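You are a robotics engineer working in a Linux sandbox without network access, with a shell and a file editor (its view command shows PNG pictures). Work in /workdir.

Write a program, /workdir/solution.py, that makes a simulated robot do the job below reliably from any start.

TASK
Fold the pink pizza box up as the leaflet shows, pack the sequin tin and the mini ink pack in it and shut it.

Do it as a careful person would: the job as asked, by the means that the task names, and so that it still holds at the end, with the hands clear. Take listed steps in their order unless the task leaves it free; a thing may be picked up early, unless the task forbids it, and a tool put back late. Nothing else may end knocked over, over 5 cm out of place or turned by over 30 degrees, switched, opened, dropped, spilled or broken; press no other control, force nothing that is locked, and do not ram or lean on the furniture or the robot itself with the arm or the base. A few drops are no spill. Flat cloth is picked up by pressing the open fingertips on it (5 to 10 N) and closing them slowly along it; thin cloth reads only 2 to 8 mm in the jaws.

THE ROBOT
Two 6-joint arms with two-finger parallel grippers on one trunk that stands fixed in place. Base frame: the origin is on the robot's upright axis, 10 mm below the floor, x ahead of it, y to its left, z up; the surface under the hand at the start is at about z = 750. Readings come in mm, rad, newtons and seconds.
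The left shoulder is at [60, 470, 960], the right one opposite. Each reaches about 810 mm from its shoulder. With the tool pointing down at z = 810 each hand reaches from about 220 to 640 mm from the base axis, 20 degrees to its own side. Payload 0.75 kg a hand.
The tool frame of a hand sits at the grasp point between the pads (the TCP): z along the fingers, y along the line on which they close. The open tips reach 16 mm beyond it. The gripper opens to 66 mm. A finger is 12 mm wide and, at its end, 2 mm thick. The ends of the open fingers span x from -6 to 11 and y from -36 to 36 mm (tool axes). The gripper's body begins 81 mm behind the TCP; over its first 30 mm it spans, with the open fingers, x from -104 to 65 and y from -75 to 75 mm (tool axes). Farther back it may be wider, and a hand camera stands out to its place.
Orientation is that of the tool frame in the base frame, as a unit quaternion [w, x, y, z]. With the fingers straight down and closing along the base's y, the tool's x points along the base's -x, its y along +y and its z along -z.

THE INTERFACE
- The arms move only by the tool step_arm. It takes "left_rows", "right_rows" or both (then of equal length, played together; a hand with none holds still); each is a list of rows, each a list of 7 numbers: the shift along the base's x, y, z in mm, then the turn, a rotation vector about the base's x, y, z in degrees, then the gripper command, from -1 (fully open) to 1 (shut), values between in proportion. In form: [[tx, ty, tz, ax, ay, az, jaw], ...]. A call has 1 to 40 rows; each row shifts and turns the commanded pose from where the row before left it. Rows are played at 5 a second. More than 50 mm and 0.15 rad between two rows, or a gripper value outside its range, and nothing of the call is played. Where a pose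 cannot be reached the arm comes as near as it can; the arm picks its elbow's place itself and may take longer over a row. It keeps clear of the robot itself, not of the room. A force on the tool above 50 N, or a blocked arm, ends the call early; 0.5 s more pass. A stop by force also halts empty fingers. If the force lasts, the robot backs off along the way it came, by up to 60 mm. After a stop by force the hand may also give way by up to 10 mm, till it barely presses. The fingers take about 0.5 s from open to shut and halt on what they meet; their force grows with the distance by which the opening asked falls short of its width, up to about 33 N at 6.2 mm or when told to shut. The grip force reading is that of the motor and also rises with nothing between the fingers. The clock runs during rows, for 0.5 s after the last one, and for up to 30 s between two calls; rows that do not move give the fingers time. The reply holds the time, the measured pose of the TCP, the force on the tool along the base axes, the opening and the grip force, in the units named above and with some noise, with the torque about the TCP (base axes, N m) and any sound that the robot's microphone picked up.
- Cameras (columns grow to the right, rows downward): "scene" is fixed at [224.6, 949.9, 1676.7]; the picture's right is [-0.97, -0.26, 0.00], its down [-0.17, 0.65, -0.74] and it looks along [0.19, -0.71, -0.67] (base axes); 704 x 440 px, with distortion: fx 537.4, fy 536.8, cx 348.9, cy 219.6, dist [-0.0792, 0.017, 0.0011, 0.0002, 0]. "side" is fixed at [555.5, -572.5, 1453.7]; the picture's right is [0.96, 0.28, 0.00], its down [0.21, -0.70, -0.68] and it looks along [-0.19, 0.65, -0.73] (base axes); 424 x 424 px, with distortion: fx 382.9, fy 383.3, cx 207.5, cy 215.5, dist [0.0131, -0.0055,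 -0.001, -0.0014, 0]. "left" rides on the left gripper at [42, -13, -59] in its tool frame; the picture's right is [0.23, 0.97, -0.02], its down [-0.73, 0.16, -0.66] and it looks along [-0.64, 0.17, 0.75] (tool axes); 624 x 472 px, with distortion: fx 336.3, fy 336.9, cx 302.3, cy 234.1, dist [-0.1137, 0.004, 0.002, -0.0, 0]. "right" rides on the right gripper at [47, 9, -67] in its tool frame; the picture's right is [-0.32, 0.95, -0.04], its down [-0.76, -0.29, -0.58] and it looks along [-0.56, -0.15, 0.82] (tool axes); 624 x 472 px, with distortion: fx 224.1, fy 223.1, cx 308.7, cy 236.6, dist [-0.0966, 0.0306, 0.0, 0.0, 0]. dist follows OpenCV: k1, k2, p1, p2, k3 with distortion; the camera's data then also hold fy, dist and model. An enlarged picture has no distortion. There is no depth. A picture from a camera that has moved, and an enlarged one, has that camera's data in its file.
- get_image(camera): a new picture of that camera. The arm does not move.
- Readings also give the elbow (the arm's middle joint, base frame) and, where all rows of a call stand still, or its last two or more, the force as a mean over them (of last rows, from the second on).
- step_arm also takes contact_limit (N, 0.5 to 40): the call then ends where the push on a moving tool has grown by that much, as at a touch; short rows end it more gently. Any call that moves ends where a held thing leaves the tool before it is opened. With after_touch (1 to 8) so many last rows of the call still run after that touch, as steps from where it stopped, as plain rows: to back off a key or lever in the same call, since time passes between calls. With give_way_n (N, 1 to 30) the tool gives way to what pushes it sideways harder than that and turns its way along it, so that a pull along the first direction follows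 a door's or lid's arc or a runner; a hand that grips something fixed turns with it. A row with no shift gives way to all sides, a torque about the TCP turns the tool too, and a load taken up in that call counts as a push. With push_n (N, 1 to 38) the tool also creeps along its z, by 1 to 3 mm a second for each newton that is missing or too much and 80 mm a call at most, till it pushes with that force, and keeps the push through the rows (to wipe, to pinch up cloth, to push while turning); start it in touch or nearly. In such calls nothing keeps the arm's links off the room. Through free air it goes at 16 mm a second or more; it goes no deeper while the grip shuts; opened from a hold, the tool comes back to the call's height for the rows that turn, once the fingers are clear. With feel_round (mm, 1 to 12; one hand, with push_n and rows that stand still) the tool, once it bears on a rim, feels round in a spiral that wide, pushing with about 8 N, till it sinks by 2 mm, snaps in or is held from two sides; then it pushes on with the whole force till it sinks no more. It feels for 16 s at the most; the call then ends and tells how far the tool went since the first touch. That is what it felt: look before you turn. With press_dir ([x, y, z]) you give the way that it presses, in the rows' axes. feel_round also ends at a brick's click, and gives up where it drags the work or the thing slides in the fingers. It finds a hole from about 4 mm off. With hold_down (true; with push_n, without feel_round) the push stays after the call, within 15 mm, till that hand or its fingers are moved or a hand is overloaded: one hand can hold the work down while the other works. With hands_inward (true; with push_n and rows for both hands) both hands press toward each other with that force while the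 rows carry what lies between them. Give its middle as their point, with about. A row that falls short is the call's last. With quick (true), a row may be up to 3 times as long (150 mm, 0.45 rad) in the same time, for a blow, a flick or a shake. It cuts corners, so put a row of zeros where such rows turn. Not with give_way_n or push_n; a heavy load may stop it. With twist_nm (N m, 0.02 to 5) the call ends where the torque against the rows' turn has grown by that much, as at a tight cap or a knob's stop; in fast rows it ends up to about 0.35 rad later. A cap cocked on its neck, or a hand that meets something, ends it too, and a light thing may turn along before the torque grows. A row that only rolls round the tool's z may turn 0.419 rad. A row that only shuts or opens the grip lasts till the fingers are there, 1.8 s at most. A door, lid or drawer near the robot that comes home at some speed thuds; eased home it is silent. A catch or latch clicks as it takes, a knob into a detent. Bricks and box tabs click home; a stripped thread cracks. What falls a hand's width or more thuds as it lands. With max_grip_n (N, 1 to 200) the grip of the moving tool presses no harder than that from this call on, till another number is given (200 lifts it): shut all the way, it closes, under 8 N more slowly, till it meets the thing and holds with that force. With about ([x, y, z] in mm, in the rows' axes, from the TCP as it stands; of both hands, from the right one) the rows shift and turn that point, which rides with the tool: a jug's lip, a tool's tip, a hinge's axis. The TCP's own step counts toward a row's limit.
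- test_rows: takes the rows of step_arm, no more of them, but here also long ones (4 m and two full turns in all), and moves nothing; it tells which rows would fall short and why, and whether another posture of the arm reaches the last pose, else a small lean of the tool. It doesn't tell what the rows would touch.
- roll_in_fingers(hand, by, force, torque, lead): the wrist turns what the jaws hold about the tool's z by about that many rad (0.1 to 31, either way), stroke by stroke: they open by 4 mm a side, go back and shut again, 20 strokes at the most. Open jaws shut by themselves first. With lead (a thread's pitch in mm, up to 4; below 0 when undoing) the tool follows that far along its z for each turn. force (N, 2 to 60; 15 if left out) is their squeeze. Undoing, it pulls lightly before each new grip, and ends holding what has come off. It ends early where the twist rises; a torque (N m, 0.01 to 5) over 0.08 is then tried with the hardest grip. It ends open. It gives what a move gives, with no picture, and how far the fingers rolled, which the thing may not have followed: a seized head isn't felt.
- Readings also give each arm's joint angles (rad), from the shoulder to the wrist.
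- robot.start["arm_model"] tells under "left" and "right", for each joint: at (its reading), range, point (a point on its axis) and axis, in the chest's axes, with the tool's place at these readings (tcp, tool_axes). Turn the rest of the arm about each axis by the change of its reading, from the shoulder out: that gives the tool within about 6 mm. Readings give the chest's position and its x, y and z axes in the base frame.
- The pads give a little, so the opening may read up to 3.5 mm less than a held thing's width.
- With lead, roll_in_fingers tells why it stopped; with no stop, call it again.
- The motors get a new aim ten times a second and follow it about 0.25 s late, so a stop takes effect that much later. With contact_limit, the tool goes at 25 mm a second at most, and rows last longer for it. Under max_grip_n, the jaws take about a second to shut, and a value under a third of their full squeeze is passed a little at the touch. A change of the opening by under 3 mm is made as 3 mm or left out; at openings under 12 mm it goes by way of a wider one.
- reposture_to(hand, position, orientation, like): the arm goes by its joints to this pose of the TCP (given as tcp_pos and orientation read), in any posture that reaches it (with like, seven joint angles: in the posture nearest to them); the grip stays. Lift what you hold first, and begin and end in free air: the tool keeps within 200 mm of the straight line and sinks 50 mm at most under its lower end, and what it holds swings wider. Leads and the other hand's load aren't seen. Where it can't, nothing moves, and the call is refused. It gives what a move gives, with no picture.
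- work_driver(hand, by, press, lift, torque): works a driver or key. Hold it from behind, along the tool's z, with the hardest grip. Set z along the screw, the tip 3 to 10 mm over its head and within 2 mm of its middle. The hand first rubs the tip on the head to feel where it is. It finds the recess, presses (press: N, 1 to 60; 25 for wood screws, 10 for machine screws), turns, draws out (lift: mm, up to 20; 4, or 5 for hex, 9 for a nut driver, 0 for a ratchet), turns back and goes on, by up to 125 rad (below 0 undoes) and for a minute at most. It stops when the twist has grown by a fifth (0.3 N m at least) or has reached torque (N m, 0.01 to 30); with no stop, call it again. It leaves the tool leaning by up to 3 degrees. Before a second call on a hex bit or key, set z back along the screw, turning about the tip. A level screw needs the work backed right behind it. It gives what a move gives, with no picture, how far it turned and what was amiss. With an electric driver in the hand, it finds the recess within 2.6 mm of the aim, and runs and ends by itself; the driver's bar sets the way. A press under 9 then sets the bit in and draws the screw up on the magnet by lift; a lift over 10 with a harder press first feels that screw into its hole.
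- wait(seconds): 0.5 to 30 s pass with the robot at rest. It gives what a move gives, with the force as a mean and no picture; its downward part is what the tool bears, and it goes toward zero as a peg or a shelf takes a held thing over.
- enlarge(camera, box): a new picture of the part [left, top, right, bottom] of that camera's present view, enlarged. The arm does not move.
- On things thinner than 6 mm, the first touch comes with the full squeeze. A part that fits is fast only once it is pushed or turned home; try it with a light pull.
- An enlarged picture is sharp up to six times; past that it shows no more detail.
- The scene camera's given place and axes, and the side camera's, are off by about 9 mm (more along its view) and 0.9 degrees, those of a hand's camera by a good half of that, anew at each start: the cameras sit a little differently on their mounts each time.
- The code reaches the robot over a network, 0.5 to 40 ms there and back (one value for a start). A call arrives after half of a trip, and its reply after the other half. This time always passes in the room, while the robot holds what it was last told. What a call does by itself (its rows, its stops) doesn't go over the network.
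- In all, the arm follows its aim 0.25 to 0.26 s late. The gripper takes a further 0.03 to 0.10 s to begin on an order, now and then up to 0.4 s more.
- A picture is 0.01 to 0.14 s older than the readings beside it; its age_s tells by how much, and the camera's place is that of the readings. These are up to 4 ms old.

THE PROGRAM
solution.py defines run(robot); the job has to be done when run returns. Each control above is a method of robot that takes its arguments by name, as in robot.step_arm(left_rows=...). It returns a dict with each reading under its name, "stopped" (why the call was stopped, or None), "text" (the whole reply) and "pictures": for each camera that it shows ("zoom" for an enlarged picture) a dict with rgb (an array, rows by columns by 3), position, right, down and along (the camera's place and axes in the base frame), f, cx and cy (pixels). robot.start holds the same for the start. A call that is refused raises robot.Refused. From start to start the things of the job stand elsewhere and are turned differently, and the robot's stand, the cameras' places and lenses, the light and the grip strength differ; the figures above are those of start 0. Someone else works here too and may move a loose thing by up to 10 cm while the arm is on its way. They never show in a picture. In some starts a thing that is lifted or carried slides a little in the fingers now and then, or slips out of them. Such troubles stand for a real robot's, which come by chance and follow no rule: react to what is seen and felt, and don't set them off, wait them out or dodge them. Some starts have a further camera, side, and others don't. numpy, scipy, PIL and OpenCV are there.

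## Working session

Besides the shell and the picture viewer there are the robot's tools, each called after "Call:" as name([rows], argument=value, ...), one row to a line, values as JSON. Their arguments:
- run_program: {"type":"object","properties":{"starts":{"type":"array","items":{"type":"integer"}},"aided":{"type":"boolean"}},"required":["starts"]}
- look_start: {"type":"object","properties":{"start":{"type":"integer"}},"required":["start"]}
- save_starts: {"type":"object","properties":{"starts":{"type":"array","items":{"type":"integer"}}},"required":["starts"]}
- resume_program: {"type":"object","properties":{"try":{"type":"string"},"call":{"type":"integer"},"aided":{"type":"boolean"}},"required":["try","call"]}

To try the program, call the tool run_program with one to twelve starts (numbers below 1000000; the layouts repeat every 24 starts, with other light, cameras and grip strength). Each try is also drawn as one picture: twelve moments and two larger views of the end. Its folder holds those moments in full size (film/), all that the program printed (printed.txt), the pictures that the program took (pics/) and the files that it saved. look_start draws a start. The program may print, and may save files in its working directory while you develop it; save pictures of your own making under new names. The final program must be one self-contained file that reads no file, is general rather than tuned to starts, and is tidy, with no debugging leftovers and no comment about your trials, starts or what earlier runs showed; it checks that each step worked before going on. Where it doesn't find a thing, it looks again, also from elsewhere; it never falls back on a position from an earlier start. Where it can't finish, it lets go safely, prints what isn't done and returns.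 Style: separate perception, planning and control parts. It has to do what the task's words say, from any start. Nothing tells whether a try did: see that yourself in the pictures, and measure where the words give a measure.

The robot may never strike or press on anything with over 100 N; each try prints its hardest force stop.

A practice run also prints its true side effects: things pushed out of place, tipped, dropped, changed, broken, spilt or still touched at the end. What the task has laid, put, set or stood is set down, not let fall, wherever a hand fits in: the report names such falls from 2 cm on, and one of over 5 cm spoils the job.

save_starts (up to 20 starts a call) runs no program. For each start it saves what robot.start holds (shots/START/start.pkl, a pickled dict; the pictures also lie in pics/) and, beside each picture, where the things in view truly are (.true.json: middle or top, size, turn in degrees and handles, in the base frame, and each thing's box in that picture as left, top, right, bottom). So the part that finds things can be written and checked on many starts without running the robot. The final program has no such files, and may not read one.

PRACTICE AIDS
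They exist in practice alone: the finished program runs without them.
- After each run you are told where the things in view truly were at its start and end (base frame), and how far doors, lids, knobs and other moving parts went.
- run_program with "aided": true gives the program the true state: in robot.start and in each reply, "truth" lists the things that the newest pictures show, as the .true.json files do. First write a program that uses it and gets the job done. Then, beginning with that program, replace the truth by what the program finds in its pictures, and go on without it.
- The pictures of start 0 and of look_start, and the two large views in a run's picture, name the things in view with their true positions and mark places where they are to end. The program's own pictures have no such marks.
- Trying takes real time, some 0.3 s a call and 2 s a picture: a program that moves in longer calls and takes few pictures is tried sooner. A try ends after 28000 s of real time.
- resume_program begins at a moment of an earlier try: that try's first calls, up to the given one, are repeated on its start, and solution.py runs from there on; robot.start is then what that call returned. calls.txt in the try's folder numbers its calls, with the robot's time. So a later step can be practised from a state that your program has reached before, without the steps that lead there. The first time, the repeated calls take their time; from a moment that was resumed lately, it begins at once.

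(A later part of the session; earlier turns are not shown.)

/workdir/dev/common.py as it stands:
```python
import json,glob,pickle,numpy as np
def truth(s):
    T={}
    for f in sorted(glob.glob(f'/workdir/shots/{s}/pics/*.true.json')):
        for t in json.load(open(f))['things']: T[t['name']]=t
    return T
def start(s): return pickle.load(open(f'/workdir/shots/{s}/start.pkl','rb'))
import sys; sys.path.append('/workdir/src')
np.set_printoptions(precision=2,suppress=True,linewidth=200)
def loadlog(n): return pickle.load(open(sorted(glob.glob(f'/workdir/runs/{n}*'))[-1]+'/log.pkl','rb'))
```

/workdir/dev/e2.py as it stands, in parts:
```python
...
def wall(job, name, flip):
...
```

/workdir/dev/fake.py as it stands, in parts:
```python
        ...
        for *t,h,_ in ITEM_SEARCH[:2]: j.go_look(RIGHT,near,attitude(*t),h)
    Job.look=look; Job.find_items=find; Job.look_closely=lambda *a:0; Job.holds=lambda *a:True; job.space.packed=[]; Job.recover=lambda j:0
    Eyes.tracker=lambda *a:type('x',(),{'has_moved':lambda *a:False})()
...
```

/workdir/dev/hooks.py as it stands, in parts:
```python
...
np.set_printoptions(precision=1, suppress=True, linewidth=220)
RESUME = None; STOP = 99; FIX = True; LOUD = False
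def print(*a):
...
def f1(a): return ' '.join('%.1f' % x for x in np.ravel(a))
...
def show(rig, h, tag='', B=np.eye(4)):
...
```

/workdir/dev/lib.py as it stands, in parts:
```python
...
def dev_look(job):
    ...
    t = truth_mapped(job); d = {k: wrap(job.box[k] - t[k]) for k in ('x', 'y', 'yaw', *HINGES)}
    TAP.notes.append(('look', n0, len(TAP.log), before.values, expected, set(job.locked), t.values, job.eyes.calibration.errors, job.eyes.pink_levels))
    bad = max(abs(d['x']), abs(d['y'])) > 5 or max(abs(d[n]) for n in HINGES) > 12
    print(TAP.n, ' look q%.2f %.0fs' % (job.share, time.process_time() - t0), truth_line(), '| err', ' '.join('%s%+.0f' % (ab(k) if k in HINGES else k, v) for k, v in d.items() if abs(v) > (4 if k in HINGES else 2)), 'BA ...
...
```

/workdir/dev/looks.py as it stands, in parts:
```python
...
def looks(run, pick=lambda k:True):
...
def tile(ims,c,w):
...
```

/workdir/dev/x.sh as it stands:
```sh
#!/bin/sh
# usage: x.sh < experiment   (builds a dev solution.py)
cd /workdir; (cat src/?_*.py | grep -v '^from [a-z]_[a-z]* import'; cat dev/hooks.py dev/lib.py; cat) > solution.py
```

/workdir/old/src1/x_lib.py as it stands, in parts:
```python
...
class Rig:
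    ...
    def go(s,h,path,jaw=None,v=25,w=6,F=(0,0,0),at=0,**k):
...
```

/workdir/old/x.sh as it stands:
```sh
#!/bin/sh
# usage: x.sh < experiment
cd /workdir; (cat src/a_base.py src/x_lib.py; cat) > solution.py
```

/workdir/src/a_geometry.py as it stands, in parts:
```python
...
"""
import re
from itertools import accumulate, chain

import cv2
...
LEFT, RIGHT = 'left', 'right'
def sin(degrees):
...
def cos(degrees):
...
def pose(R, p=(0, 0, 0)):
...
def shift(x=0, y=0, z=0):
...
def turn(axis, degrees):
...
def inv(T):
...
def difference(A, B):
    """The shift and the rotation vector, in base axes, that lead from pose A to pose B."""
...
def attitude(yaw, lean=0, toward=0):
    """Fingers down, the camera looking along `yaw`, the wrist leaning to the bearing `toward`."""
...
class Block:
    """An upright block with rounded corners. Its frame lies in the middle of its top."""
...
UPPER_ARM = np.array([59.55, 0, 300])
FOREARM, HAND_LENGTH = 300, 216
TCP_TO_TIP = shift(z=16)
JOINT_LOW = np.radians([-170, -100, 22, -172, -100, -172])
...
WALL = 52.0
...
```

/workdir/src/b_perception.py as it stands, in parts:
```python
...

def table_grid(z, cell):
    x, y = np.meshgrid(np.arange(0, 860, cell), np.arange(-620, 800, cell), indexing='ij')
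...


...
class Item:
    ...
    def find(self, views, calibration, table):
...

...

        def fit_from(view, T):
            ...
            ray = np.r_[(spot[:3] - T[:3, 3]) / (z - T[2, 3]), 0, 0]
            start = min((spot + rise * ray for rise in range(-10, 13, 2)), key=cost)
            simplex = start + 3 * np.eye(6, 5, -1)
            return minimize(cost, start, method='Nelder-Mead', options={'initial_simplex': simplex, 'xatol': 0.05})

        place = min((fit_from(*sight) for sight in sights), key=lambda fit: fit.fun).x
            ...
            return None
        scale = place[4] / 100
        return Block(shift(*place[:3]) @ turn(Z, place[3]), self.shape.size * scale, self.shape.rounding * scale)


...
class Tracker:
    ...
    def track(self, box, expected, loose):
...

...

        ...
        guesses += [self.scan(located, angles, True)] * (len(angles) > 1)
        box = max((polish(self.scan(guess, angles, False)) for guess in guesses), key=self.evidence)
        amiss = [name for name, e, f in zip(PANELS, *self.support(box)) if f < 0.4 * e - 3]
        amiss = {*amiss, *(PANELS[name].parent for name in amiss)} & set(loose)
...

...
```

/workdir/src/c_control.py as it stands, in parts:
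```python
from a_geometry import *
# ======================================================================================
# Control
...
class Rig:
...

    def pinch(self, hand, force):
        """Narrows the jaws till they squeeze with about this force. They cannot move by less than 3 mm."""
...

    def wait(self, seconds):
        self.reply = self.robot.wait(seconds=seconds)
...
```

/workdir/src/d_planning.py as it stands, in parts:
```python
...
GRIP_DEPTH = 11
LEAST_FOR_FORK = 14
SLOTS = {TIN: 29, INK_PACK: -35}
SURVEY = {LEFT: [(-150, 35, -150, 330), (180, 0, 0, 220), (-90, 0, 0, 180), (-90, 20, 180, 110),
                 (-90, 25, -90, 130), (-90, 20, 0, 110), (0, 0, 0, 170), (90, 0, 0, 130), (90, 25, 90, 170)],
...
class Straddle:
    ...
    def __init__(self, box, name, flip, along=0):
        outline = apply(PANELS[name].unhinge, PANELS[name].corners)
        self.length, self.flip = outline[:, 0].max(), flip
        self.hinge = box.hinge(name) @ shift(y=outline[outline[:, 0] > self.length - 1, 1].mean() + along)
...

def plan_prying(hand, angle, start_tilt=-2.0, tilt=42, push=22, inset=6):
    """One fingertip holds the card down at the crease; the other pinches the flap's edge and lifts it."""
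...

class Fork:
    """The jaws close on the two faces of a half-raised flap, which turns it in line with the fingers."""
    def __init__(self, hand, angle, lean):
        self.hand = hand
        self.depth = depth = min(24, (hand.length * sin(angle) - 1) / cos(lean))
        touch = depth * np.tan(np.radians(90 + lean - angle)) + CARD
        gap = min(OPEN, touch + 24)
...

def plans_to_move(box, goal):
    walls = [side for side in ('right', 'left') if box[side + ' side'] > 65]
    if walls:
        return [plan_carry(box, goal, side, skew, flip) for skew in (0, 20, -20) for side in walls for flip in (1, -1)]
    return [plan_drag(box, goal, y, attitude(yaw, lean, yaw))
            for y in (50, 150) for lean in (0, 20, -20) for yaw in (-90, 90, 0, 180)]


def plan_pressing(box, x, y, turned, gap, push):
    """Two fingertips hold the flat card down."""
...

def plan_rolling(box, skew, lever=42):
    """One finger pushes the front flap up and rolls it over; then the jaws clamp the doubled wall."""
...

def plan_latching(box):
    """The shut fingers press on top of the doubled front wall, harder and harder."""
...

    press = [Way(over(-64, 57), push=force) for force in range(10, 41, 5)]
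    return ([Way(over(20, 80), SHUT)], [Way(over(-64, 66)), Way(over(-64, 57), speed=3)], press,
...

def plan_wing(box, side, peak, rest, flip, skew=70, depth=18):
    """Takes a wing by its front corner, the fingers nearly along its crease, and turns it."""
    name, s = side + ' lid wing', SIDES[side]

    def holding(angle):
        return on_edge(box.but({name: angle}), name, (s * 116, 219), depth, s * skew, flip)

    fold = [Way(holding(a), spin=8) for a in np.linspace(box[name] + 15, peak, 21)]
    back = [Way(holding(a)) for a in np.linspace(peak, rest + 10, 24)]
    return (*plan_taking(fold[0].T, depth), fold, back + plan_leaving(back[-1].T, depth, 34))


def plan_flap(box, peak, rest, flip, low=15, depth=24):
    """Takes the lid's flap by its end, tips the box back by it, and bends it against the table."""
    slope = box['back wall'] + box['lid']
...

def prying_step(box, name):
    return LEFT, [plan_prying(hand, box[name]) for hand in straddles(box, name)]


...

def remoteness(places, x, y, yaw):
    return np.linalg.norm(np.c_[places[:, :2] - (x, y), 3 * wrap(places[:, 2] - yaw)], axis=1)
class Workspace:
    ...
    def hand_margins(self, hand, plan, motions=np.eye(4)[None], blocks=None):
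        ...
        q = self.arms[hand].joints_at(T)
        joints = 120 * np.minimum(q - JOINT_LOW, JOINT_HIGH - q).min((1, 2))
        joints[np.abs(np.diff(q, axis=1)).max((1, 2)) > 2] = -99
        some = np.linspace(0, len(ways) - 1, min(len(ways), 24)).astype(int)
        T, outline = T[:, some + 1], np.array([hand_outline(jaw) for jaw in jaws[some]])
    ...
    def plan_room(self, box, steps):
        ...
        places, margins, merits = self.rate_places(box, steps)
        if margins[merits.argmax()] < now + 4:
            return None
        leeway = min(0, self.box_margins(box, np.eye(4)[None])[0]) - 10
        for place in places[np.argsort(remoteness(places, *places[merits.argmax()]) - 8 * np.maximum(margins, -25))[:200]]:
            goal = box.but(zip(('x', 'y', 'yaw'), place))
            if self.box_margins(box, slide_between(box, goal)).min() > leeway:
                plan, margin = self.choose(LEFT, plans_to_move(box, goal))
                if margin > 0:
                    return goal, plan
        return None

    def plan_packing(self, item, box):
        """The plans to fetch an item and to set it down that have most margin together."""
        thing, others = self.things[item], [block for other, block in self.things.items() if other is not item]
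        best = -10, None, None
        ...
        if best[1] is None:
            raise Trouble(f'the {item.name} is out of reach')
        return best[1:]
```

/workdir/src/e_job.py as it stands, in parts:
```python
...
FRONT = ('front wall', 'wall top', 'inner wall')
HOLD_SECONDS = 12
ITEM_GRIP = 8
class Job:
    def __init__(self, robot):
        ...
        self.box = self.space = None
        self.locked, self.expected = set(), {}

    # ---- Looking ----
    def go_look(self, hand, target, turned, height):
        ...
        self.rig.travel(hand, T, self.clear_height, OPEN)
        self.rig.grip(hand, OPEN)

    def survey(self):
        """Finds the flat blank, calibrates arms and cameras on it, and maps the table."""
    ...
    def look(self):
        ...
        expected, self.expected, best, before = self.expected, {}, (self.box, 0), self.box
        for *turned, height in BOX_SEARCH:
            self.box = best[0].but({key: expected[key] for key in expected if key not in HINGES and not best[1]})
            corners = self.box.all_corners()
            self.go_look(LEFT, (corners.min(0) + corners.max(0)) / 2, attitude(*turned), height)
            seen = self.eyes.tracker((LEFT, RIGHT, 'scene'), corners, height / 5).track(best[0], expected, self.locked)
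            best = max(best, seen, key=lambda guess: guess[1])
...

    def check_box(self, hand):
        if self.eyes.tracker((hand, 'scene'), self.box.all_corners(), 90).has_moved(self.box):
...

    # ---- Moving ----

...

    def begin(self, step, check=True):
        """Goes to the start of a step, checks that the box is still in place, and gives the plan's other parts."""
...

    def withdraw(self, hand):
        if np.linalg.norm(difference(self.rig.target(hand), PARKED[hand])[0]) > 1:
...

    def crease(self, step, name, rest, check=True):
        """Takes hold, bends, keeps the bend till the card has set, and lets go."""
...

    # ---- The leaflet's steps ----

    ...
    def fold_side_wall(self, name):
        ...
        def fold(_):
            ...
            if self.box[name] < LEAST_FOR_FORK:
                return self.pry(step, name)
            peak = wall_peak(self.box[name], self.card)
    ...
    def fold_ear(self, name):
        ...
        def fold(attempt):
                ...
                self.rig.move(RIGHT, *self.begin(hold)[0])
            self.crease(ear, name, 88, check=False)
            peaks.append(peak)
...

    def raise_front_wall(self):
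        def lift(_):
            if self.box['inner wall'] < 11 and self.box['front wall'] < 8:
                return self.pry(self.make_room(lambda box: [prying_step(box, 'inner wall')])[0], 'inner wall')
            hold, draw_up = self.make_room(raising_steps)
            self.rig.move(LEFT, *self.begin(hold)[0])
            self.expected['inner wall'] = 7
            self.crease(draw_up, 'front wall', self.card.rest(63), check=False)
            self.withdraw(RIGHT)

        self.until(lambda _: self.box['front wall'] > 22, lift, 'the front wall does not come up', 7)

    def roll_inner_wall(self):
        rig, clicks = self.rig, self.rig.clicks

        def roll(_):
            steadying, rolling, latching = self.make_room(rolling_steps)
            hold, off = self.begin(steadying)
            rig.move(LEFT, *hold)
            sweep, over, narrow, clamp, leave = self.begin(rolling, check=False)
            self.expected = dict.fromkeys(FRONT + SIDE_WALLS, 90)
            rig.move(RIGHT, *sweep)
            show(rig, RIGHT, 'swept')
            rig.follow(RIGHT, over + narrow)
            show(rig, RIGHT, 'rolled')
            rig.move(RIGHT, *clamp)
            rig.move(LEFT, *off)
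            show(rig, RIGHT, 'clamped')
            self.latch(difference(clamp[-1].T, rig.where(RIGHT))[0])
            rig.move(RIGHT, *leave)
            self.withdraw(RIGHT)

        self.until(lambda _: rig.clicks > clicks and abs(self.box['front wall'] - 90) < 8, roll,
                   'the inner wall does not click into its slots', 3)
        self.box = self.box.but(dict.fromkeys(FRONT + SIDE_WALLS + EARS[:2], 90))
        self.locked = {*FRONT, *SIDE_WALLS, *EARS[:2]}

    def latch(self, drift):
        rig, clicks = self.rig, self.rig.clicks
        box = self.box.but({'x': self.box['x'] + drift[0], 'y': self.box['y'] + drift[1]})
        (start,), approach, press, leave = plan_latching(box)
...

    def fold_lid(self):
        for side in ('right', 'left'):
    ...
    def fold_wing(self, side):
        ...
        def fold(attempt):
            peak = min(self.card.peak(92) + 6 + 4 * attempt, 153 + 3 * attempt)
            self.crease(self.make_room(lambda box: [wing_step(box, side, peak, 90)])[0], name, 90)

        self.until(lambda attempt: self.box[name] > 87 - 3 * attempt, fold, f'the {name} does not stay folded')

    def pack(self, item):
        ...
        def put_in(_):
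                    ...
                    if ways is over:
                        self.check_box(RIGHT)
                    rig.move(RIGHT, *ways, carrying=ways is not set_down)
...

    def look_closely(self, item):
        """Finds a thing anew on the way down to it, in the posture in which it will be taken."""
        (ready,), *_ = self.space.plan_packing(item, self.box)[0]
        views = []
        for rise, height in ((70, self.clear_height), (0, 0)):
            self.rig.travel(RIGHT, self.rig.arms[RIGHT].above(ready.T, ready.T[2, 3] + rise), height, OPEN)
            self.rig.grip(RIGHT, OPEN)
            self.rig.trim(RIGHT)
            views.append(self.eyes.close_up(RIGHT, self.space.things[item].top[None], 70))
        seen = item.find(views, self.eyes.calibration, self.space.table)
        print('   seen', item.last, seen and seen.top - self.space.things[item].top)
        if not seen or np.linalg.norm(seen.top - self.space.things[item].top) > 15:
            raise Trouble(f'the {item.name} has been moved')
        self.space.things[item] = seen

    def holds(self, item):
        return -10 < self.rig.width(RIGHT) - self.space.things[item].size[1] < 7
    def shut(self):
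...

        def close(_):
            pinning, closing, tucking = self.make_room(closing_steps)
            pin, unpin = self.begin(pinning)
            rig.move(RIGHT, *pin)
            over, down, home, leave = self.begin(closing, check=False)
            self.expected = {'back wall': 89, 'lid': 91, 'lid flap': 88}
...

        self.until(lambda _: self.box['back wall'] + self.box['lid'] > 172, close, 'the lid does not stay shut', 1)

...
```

```bash
cd /workdir && python - <<'E'
s=open('src/b_perception.py').read()
s=s.replace("""        box = max((polish(self.scan(guess, angles, False)) for guess in guesses), key=self.evidence)
""","""        guesses = [located.but(angles)] + [self.scan(guess, angles, False) for guess in guesses if angles]
        box = max(map(polish, guesses), key=lambda guess: self.evidence(guess) - 0.5 * sum(
            min(abs(guess[name] - angle), 30) for name, angle in angles.items()))
""")
# items: re-find from one view
s=s.replace("""        scale = place[4] / 100
        return Block(shift(*place[:3]) @ turn(Z, place[3]), self.shape.size * scale, self.shape.rounding * scale)
""","""        return self.block(place)

    def find_again(self, view, T, thing):
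        \"\"\"The thing as one view shows it close to where it was, at the same height; or None.\"\"\"
        def place(change):
            return np.r_[thing.top + [*change[:2], 0], thing.yaw + change[2], 100 * thing.size[0] / self.shape.size[0]]

        def cost(change):
            return -self.likeness(view, T, place(change))

        start = min(((x, y, 0) for x in range(-12, 13, 3) for y in range(-12, 13, 3)), key=cost)
        fit = descend(cost, start)
        self.last = [-fit.fun]
        return self.block(place(fit.x)) if fit.fun < -0.55 else None

    def block(self, place):
        scale = place[4] / 100
        return Block(shift(*place[:3]) @ turn(Z, place[3]), self.shape.size * scale, self.shape.rounding * scale)
""")
s=s.replace("""            start = min((spot + rise * ray for rise in range(-10, 13, 2)), key=cost)
            simplex = start + 3 * np.eye(6, 5, -1)
            return minimize(cost, start, method='Nelder-Mead', options={'initial_simplex': simplex, 'xatol': 0.05})
""","""            return descend(cost, min((spot + rise * ray for rise in range(-10, 13, 2)), key=cost))
""")
s=s.replace("""def table_grid(z, cell):""","""def descend(cost, start):
    simplex = start + 3 * np.eye(len(start) + 1, len(start), -1)
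    return minimize(cost, start, method='Nelder-Mead', options={'initial_simplex': simplex, 'xatol': 0.05})


def table_grid(z, cell):""")
open('src/b_perception.py','w').write(s)
E
cd dev; python - <<'E'
from looks import *
ims=[]
for run,ns in(('055_start0',range(566,577)),('055_start0',range(595,603)),('055_start5',range(426,436))):
    L=loadlog(run)
    ims+=[list(r['pictures'].values())[0]['rgb'] for n,k,r in [L[i] for i in ns] if n in('enlarge','get_image')]
tile(ims,3,330)
E
```

```text
(no output)
```

View /workdir/dev/a.png

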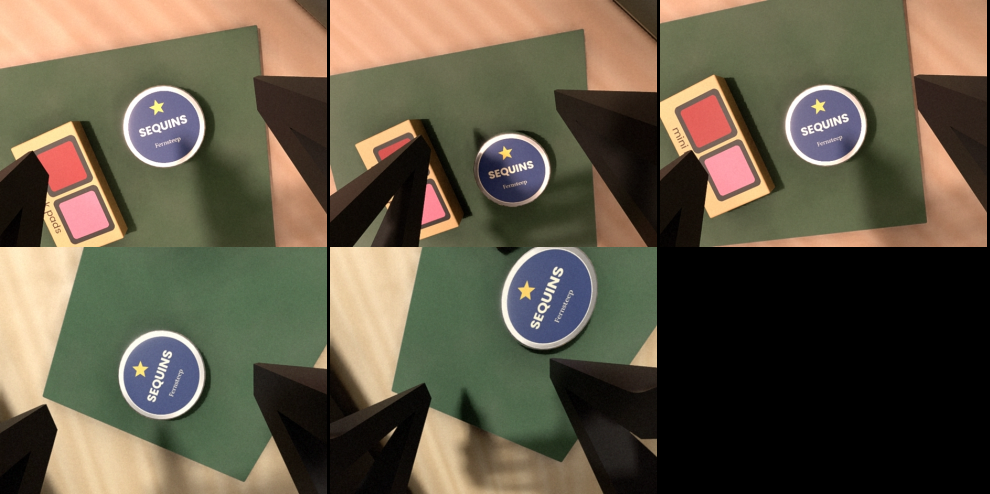

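```bash
cd /workdir && cat > dev/ed.py <<'E'
def edit(f, *pairs):
    p='/workdir/'+f; s=open(p).read()
    for a,b in pairs:
        if isinstance(a,tuple):
            i=s.index(a[0]); j=s.index(a[1],i); s=s[:i]+b+s[j:]
        else:
            assert s.count(a)==1,(s.count(a),a); s=s.replace(a,b)
    open(p,'w').write(s)
E
cd dev; python - <<'E'
from ed import edit
edit('src/c_control.py',
(("    def pinch(self","    def wait(self"),'''    def pause(self, hand):
        self.grip(hand, self.arms[hand].jaw)

    def pinch(self, hand, force):
        """Narrows the jaws till they squeeze with about this force. They cannot move by less than 3 mm."""
        arm = self.arms[hand]
        self.grip(hand, arm.jaw - 3.2)
        for _ in range(3):
            if self.squeeze(hand) > force - 1.5:
                break
            jaw = arm.jaw - (force - self.squeeze(hand)) / GRIP_STIFFNESS
            self.grip(hand, arm.jaw + 3.2)
            self.grip(hand, jaw)

    def let_go(self, hand):
        """After a stop: opens, and backs out along the fingers and upward."""
        arm = self.arms[hand]
        with suppress(Trouble):
            self.move(hand, Way(shift(z=2) @ arm.target))
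        with suppress(Trouble):
            self.grip(hand, min(OPEN, max(arm.jaw, self.width(hand) + 18)), max_grip_n=200)
        with suppress(Trouble):
            self.move(hand, Way(arm.above(arm.target @ shift(z=-40), arm.target[2, 3] + 60), speed=10))

'''),
("from a_geometry import *\n","from a_geometry import *\n"))
edit('src/a_geometry.py',("import re\n","import re\nfrom contextlib import suppress\n"))
edit('src/d_planning.py',
(("def plan_prying(","class Fork:"),'''def plan_prying(hand, angle, start_tilt, push, tilt=42, inset=6):
    """One fingertip holds the card down at the crease; the other pinches the flap's edge and lifts it."""
    edge = hand.length * cos(angle)
    gap, x = edge + inset, -inset - 6
    held, outer_tip = gap - 1.2, hand.flip * gap / 2

    def outer(x, z, tilt):
        return hand.at(x, z, tilt, gap / 2)

    def inner(x, z, tilt, width):
        return hand.at(x, z, tilt, -width / 2)

    def lifting(tilts):
        return [Way(inner(x, TOP, t, held), push=push - max(0, t - 15) / 4, at=-outer_tip) for t in tilts]

    ready = Way(outer(edge + 9, 6, -7), gap)
    meet = [Way(outer(edge + out, -TOP, t), push=6, at=outer_tip, speed=3, spin=1.5)
            for out, t in ((9, -7), (-4.5, -7), (-6, start_tilt))]
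    meet += [Way(inner(x, TOP, start_tilt, gap), push=force, at=-0.8 * outer_tip) for force in (push / 2, push, push)]
    lift = lifting((*np.arange(start_tilt, 0.1, 0.3), 0.5, 1.4, *np.arange(3, 22, 1.5)))
    leave = [Way(inner(x, TOP + 1, tilt, held), gap + 5, 4, -outer_tip), Way(inner(x, 3, tilt * 0.4, held), spin=3)]
    away = [Way(inner(x + 4, 12, tilt * 0.4, held), gap + 5, speed=4), Way(inner(x + 4, 50, 0, held))]
    return [ready], meet, lift, lifting(np.arange(22, tilt + 0.1, 2)), leave, away


'''),
("LEAST_FOR_FORK = 14\n","LEAST_FOR_FORK = 14\nPRYING_STYLES = [(-2.0, 22), (-2.6, 26), (-1.6, 26)]\n"),
('''def prying_step(box, name):
    return LEFT, [plan_prying(hand, box[name]) for hand in straddles(box, name)]
''','''def prying_step(box, name, slips=0):
    style = PRYING_STYLES[slips % len(PRYING_STYLES)]
    return LEFT, [plan_prying(hand, box[name], *style) for hand in straddles(box, name)]
'''),
(("def plans_to_move(","def plan_pressing("),'''def plans_to_move(box, goal):
    walls = [side for side in ('right', 'left') if box[side + ' side'] > 65]
    yield from (plan_carry(box, goal, side, skew, flip) for skew in (0, 20, -20) for side in walls for flip in (1, -1))
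    yield from (plan_drag(box, goal, y, attitude(yaw, lean, yaw))
                for y in (50, 150) for lean in (0, 20, -20) for yaw in (-90, 90, 0, 180) if len(walls) < 2)


'''),
(("def plan_rolling(","def plan_latching("),'''def plan_rolling(box, skew):
    """One finger pushes the front flap up and rolls it over; then the jaws clamp the doubled wall.

    A flap that is well bent already no longer takes the wall upright, so it is rolled on the leaning wall.
    """
    hand = Straddle(box, 'front wall', -1, -25)
    first, bent = box['front wall'], np.clip(box['wall top'] + box['inner wall'] - 10, 0, 120)
    sag = np.interp(bent, (40, 90), (0, 22))

    def way(x, z, lean, width, sag, **more):
        x, z, lean = x * cos(sag) + z * sin(sag), z * cos(sag) - x * sin(sag), min(lean + sag, 45)
        return Way(hand.at(x, z, -lean, -width / 2, skew * (1 - (lean / 45) ** 2)), width, **more)

    def on_flap(angle, width, sag, speed=4):
        lever = np.interp(angle, (100, 156), (38, 42))
        return way(-(lever + angle / 60) * sin(angle) - angle / 36, WALL + lever * cos(angle),
                   np.interp(angle, (50, 90, 140), (42, 22, 0)), width, sag, speed=speed)

    sweep = [on_flap(bent, width, a, 6) for a, width in np.linspace((90 - first, 24), (sag + 2, 48), 7)]
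    ready = Way(shift(*hand.hinge[:3, :3] @ ((22, 0, 0) if first + bent < 120 else (0, 0, 15))) @ sweep[0].T, 24)
    roll = [on_flap(a, min(OPEN, 44 + a / 2.5), sag) for a in range(20, 158, 8) if a > bent]
    narrow = [on_flap(156, width, sag) for width in range(60, 25, -6)]
    clamp = [way(-12, 13, 0, 18, sag), way(-12, 13, 0, 18, 0), *[Way(way(-5.6, 13, 0, 6.4, 0).T, 4.5)] * 4]
    leave = [Way(clamp[1].T, 24)] * 3 + [Way(shift(z=60) @ clamp[1].T, speed=12)]
    return [ready], sweep, roll, narrow, clamp, leave


'''),
(("def plan_wing(","def plan_flap("),'''def plan_wing(box, side, peak, rest, flip, skew=70, depth=18):
    """Takes a wing by its front corner, the fingers nearly along its crease, and turns it."""
    name, s = side + ' lid wing', SIDES[side]

    def holding(angle):
        return on_edge(box.but({name: angle}), name, (s * 116, 219), depth, s * skew, flip)

    fold = [Way(holding(a), spin=8) for a in np.linspace(box[name] + 15, peak, 21)]
    back = [Way(holding(a)) for a in np.linspace(peak, rest + 10, 24)]
    start = pose(fold[0].T[:3, :3], holding(box[name])[:3, 3])
    return (*plan_taking(start, depth, 30), fold, back + plan_leaving(back[-1].T, depth, 34))


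'''),
("""def remoteness(places""","""def displaced(plan, motion):
    return [[Way(motion @ way.T, way.jaw, way.push, way.at, way.speed, way.spin) for way in part] for part in plan]


def remoteness(places"""),
(("        if margins[merits.argmax()] < now + 4:","    def plan_packing("),'''        leeway = min(0, self.box_margins(box, np.eye(4)[None])[0]) - 10
        order = np.argsort(remoteness(places, *places[merits.argmax()]) - 8 * np.maximum(margins, -25))
        worth = (margins > now + 4) & (remoteness(places, box['x'], box['y'], box['yaw']) > 7)
        for place in places[order[worth[order]][:200]]:
            goal = box.but(zip(('x', 'y', 'yaw'), place))
            if self.box_margins(box, slide_between(box, goal)).min() > leeway:
                plan, margin = self.choose(LEFT, plans_to_move(box, goal))
                if margin > 0:
                    return goal, plan
        return None

'''))
edit('src/e_job.py',
("        self.locked, self.expected = set(), {}\n","        self.loose, self.expected, self.slips = set(), {}, 0\n"),
("        self.rig.grip(hand, OPEN)\n\n    def survey","        self.rig.pause(hand)\n\n    def survey"),
("""        for *turned, height in BOX_SEARCH:
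            self.box""","""        self.loose |= {*expected} & {*HINGES}
        for *turned, height in BOX_SEARCH:
            self.box"""),
("expected, self.locked)","expected, self.loose)"),
(("    def check_box(","    # ---- Moving"),'''    def sight(self, hand):
        """Checks that the box is still in place. Gives the small motion to where this hand's camera sees it."""
        self.rig.pause(hand)
        tracker = self.eyes.tracker((hand, 'scene'), self.box.all_corners(), 90)
        seen = tracker.relocate(self.box)
        if np.abs(seen.corners('base') - self.box.corners('base')).max() > 16:
            raise Trouble('the box has been moved')
        del tracker.sights[1:]
        seen = tracker.refine(seen, {'x': 1, 'y': 1, 'yaw': 0.3}, (4, 2))
        return seen.frame @ inv(self.box.frame)

'''),
(("    def begin(self","    def withdraw("),'''    def begin(self, step):
        """Goes to the start of a step, aims by sight from there, and gives the plan's other parts."""
        hand, plan = step[0], self.choose(step)
        self.rig.hover(hand, plan[0][0].T, self.clear_height, plan[0][0].jaw)
        (start,), *parts = displaced(plan, self.sight(hand))
        self.rig.descend(hand, start.T)
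        self.rig.trim(hand)
        return parts

'''),
(("    def crease(self","    # ---- The leaflet"),'''    def crease(self, step, name, rest):
        """Takes hold, bends, keeps the bend till the card has set, and lets go."""
        hand, (*bend, back) = step[0], self.begin(step)
        self.expected[name] = rest
        self.rig.move(hand, *chain(*bend))
        self.rig.wait(HOLD_SECONDS)
        show(self.rig, hand, 'crease ' + name)
        self.rig.move(hand, *back)

    def pry(self, name):
        rig = self.rig
        meet, lift, lift_on, leave, away = self.begin(prying_step(self.box, name, self.slips))
        self.expected[name] = self.box[name]
        rig.move(LEFT, *meet)
        rig.pinch(LEFT, 9)
        show(rig, LEFT, 'pinch', self.box.hinge(name))
        rig.move(LEFT, *lift)
        show(rig, LEFT, 'half', self.box.hinge(name))
        if rig.squeeze(LEFT) > 1:
            self.expected[name] = self.card.rest(42)
            rig.move(LEFT, *lift_on)
            rig.wait(HOLD_SECONDS)
            show(rig, LEFT, 'peak', self.box.hinge(name))
            rig.move(LEFT, *leave)
        else:
            self.slips += 1
        rig.move(LEFT, *away)

'''),
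("return self.pry(step, name)","return self.pry(name)"),
("self.crease(ear, name, 88, check=False)","self.crease(ear, name, 88)"),
(("    def raise_front_wall(","    def fold_lid("),'''    def raise_front_wall(self):
        def lift(_):
            if sum(self.box[name] for name in FRONT) < LEAST_FOR_FORK:
                self.make_room(lambda box: [prying_step(box, 'inner wall')])
                return self.pry('inner wall')
            hold, draw_up = self.make_room(raising_steps)
            self.rig.move(LEFT, *self.begin(hold)[0])
            self.crease(draw_up, 'front wall', self.card.rest(63))
            self.expected['inner wall'] = 7
            self.withdraw(RIGHT)

        self.until(lambda _: self.box['front wall'] > 22, lift, 'the front wall does not come up', 10)

    def roll_inner_wall(self):
        rig, clicks = self.rig, self.rig.clicks

        def roll(_):
            steadying, rolling, _ = self.make_room(rolling_steps)
            hold, off = self.begin(steadying)
            rig.move(LEFT, *hold)
            self.box = self.box.but({'right side': 90})
            sweep, over, narrow, clamp, leave = self.begin(rolling)
            self.expected = dict.fromkeys(FRONT + SIDE_WALLS, 90)
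            rig.move(RIGHT, *sweep)
            show(rig, RIGHT, 'swept')
            rig.follow(RIGHT, over + narrow)
            show(rig, RIGHT, 'rolled')
            rig.move(RIGHT, *clamp)
            rig.move(LEFT, *off)
            show(rig, RIGHT, 'clamped')
            if 3 < rig.width(RIGHT) < 10:
                self.latch(difference(plan_rolling(self.box, 0)[4][-1].T, rig.where(RIGHT))[0])
            rig.move(RIGHT, *leave)
            self.withdraw(RIGHT)

        self.until(lambda _: rig.clicks > clicks and abs(self.box['front wall'] - 90) < 8, roll,
                   'the inner wall does not click into its slots')
        self.box = self.box.but(dict.fromkeys(LATCHED, 90))
        self.loose -= {*LATCHED}

    def latch(self, drift):
        """Presses the clamped wall down till both of its tabs have clicked."""
        rig, clicks = self.rig, self.rig.clicks
        self.box = self.box.but({'x': self.box['x'] + drift[0], 'y': self.box['y'] + drift[1], **dict.fromkeys(FRONT, 90)})
        approach, press, leave = self.begin((LEFT, [plan_latching(self.box)]))
        for _ in range(3):
            if rig.clicks >= clicks + 2:
                break
            with suppress(Trouble):
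                rig.move(LEFT, *approach)
                for way in press:
                    if rig.clicks < clicks + 2:
                        rig.move(LEFT, way, way)
                        show(rig, LEFT, 'press %d' % way.push)
        rig.move(LEFT, *leave)

    def fold_back_wall(self):
        def fold(_):
            self.crease(self.make_room(lambda box: [tipping_step(box)])[0], 'back wall', self.card.rest(70))

        self.until(lambda _: self.box['back wall'] > 22, fold, 'the back wall does not stay up')
        self.loose |= {'lid', 'lid flap'}

'''),
("HOLD_SECONDS = 12","LATCHED = FRONT + SIDE_WALLS + EARS[:2]\nHOLD_SECONDS = 12"),
("peak = min(self.card.peak(92) + 6 + 4 * attempt, 153 + 3 * attempt)","peak = min(self.card.peak(96) + 4, 157) + 3 * attempt"),
("self.box[name] > 87 - 3 * attempt","self.box[name] > 91 - 1.5 * attempt"),
("                        self.check_box(RIGHT)","                        self.sight(RIGHT)"),
(("    def look_closely(","    def holds("),'''    def look_closely(self, item):
        """Finds a thing anew from just above it, in the posture in which it will be taken."""
        (ready,), *_ = self.space.plan_packing(item, self.box)[0]
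        self.rig.travel(RIGHT, ready.T, self.clear_height, OPEN)
        self.rig.pause(RIGHT)
        self.rig.trim(RIGHT)
        view = self.eyes.close_up(RIGHT, self.space.things[item].top[None], 70)
        seen = item.find_again(view, self.eyes.calibration.camera(view), self.space.things[item])
        print('   seen', f1(item.last), seen and seen.top - self.space.things[item].top)
        if not seen:
            raise Trouble(f'the {item.name} has been moved')
        self.space.things[item] = seen

'''),
("""        def close(_):
""","""        def close(attempt):
            if attempt:
                self.fold_lid()
"""),
("self.begin(closing, check=False)","self.begin(closing)"),
("'the lid does not stay shut', 1)","'the lid does not stay shut')"))
edit('src/d_planning.py',("for force in range(10, 41, 5)]","for force in (10, 20, 25, 30, 35, 35, 39, 39, 39, 43, 43, 47)]"))
edit('dev/lib.py',("set(job.locked)","set(job.loose)"),
("bad = max(abs(d['x']), abs(d['y'])) > 5 or max(abs(d[n]) for n in HINGES) > 12","""if t['wall top'] > 75: d['wall top'] = d['inner wall'] = 0
    if t['lid'] > 85: d.update(dict.fromkeys(hanging_on(['lid'])[1:], 0))
    bad = max(abs(d['x']), abs(d['y'])) > 5 or max(abs(d[n]) for n in HINGES) > 12"""))
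edit('dev/hooks.py',("FIX = True","FIX = False"))
E
cd ..; dev/x.sh < dev/e1.py; sed -i "s/Job.look_closely=lambda \*a:0;/Job.look_closely=lambda *a:0; Job.sight=lambda *a:np.eye(4); job.loose=set(); job.slips=0; Rig.squeeze=lambda *a:9; Rig.width=lambda *a:6;/" dev/fake.py; python dev/fake.py 055_start12
```

```text
12 |side >458 180 17 >386 260 -4 margins -6 47 -2 52 margins -6 -2 52 Trying again: the left arm cannot reach [503. 252. 804.] >410 240 -4 |fold |fron |inne >410 120 4 |back |fold |pack >398 100 -4 |pack |shut
```

```bash
cd /workdir/dev; python - <<'E'
from ed import edit
edit('src/d_planning.py',
("""        joints = 120 * np.minimum(q - JOINT_LOW, JOINT_HIGH - q).min((1, 2))
        joints[np.abs(np.diff(q, axis=1)).max((1, 2)) > 2] = -99
""","""        stretch = np.linalg.norm(T[..., :3, 3] - HAND_LENGTH * T[..., :3, 2] - SHOULDER[hand], axis=-1).max(1)
        joints = np.minimum(120 * np.minimum(q - JOINT_LOW, JOINT_HIGH - q).min((1, 2)), FULL_STRETCH - stretch)
        joints[(joints < 1) | (np.abs(np.diff(q, axis=1)).max((1, 2)) > 2)] = -99
"""),
("self.length, self.flip = outline[:, 0].max(), flip","self.length, self.flip, self.ground = outline[:, 0].max(), flip, box['z']"),
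("""        self.depth = depth = min(24, (hand.length * sin(angle) - 1) / cos(lean))
""","""        height = hand.at(hand.length * cos(angle), hand.length * sin(angle))[2, 3] - hand.ground
        self.depth = depth = min(24, (height - 1) / cos(lean))
"""))
edit('src/a_geometry.py',("FOREARM, HAND_LENGTH = 300, 216","FOREARM, HAND_LENGTH, FULL_STRETCH = 300, 216, 602"))
E
cd ..; dev/x.sh < dev/e1.py;  export OMP_NUM_THREADS=1; (python dev/fake.py 055_start12 055_start0 & python dev/fake.py 055_start7 055_start5; wait)
```

```text
0 |side >434 160 14 >362 180 12 |fold |fron |inne >362 140 4 |back |fold >362 140 -12 |pack |pack |shut
12 |side >458 180 17 margins 30 11 -99 5 >398 300 -4 margins -4 2 54 >422 300 -4 |fold >422 280 -12 |fron >410 240 -4 |inne >410 120 4 |back |fold |pack >398 100 -4 |pack |shut
5 |side >410 60 38 >362 80 28 |fold >350 160 12 |fron |inne |back |fold >362 160 -12 |pack >350 120 -4 |pack |shut
7 |side >314 100 13 >434 220 4 |fold >386 220 4 |fron |inne >374 140 12 |back |fold >398 140 -4 |pack >374 100 -4 |pack |shut
```

```bash
cd /workdir; free -g | head -2
```

```text
               total        used        free      shared  buff/cache   available
Mem:               3           0           3           0           0           3
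```

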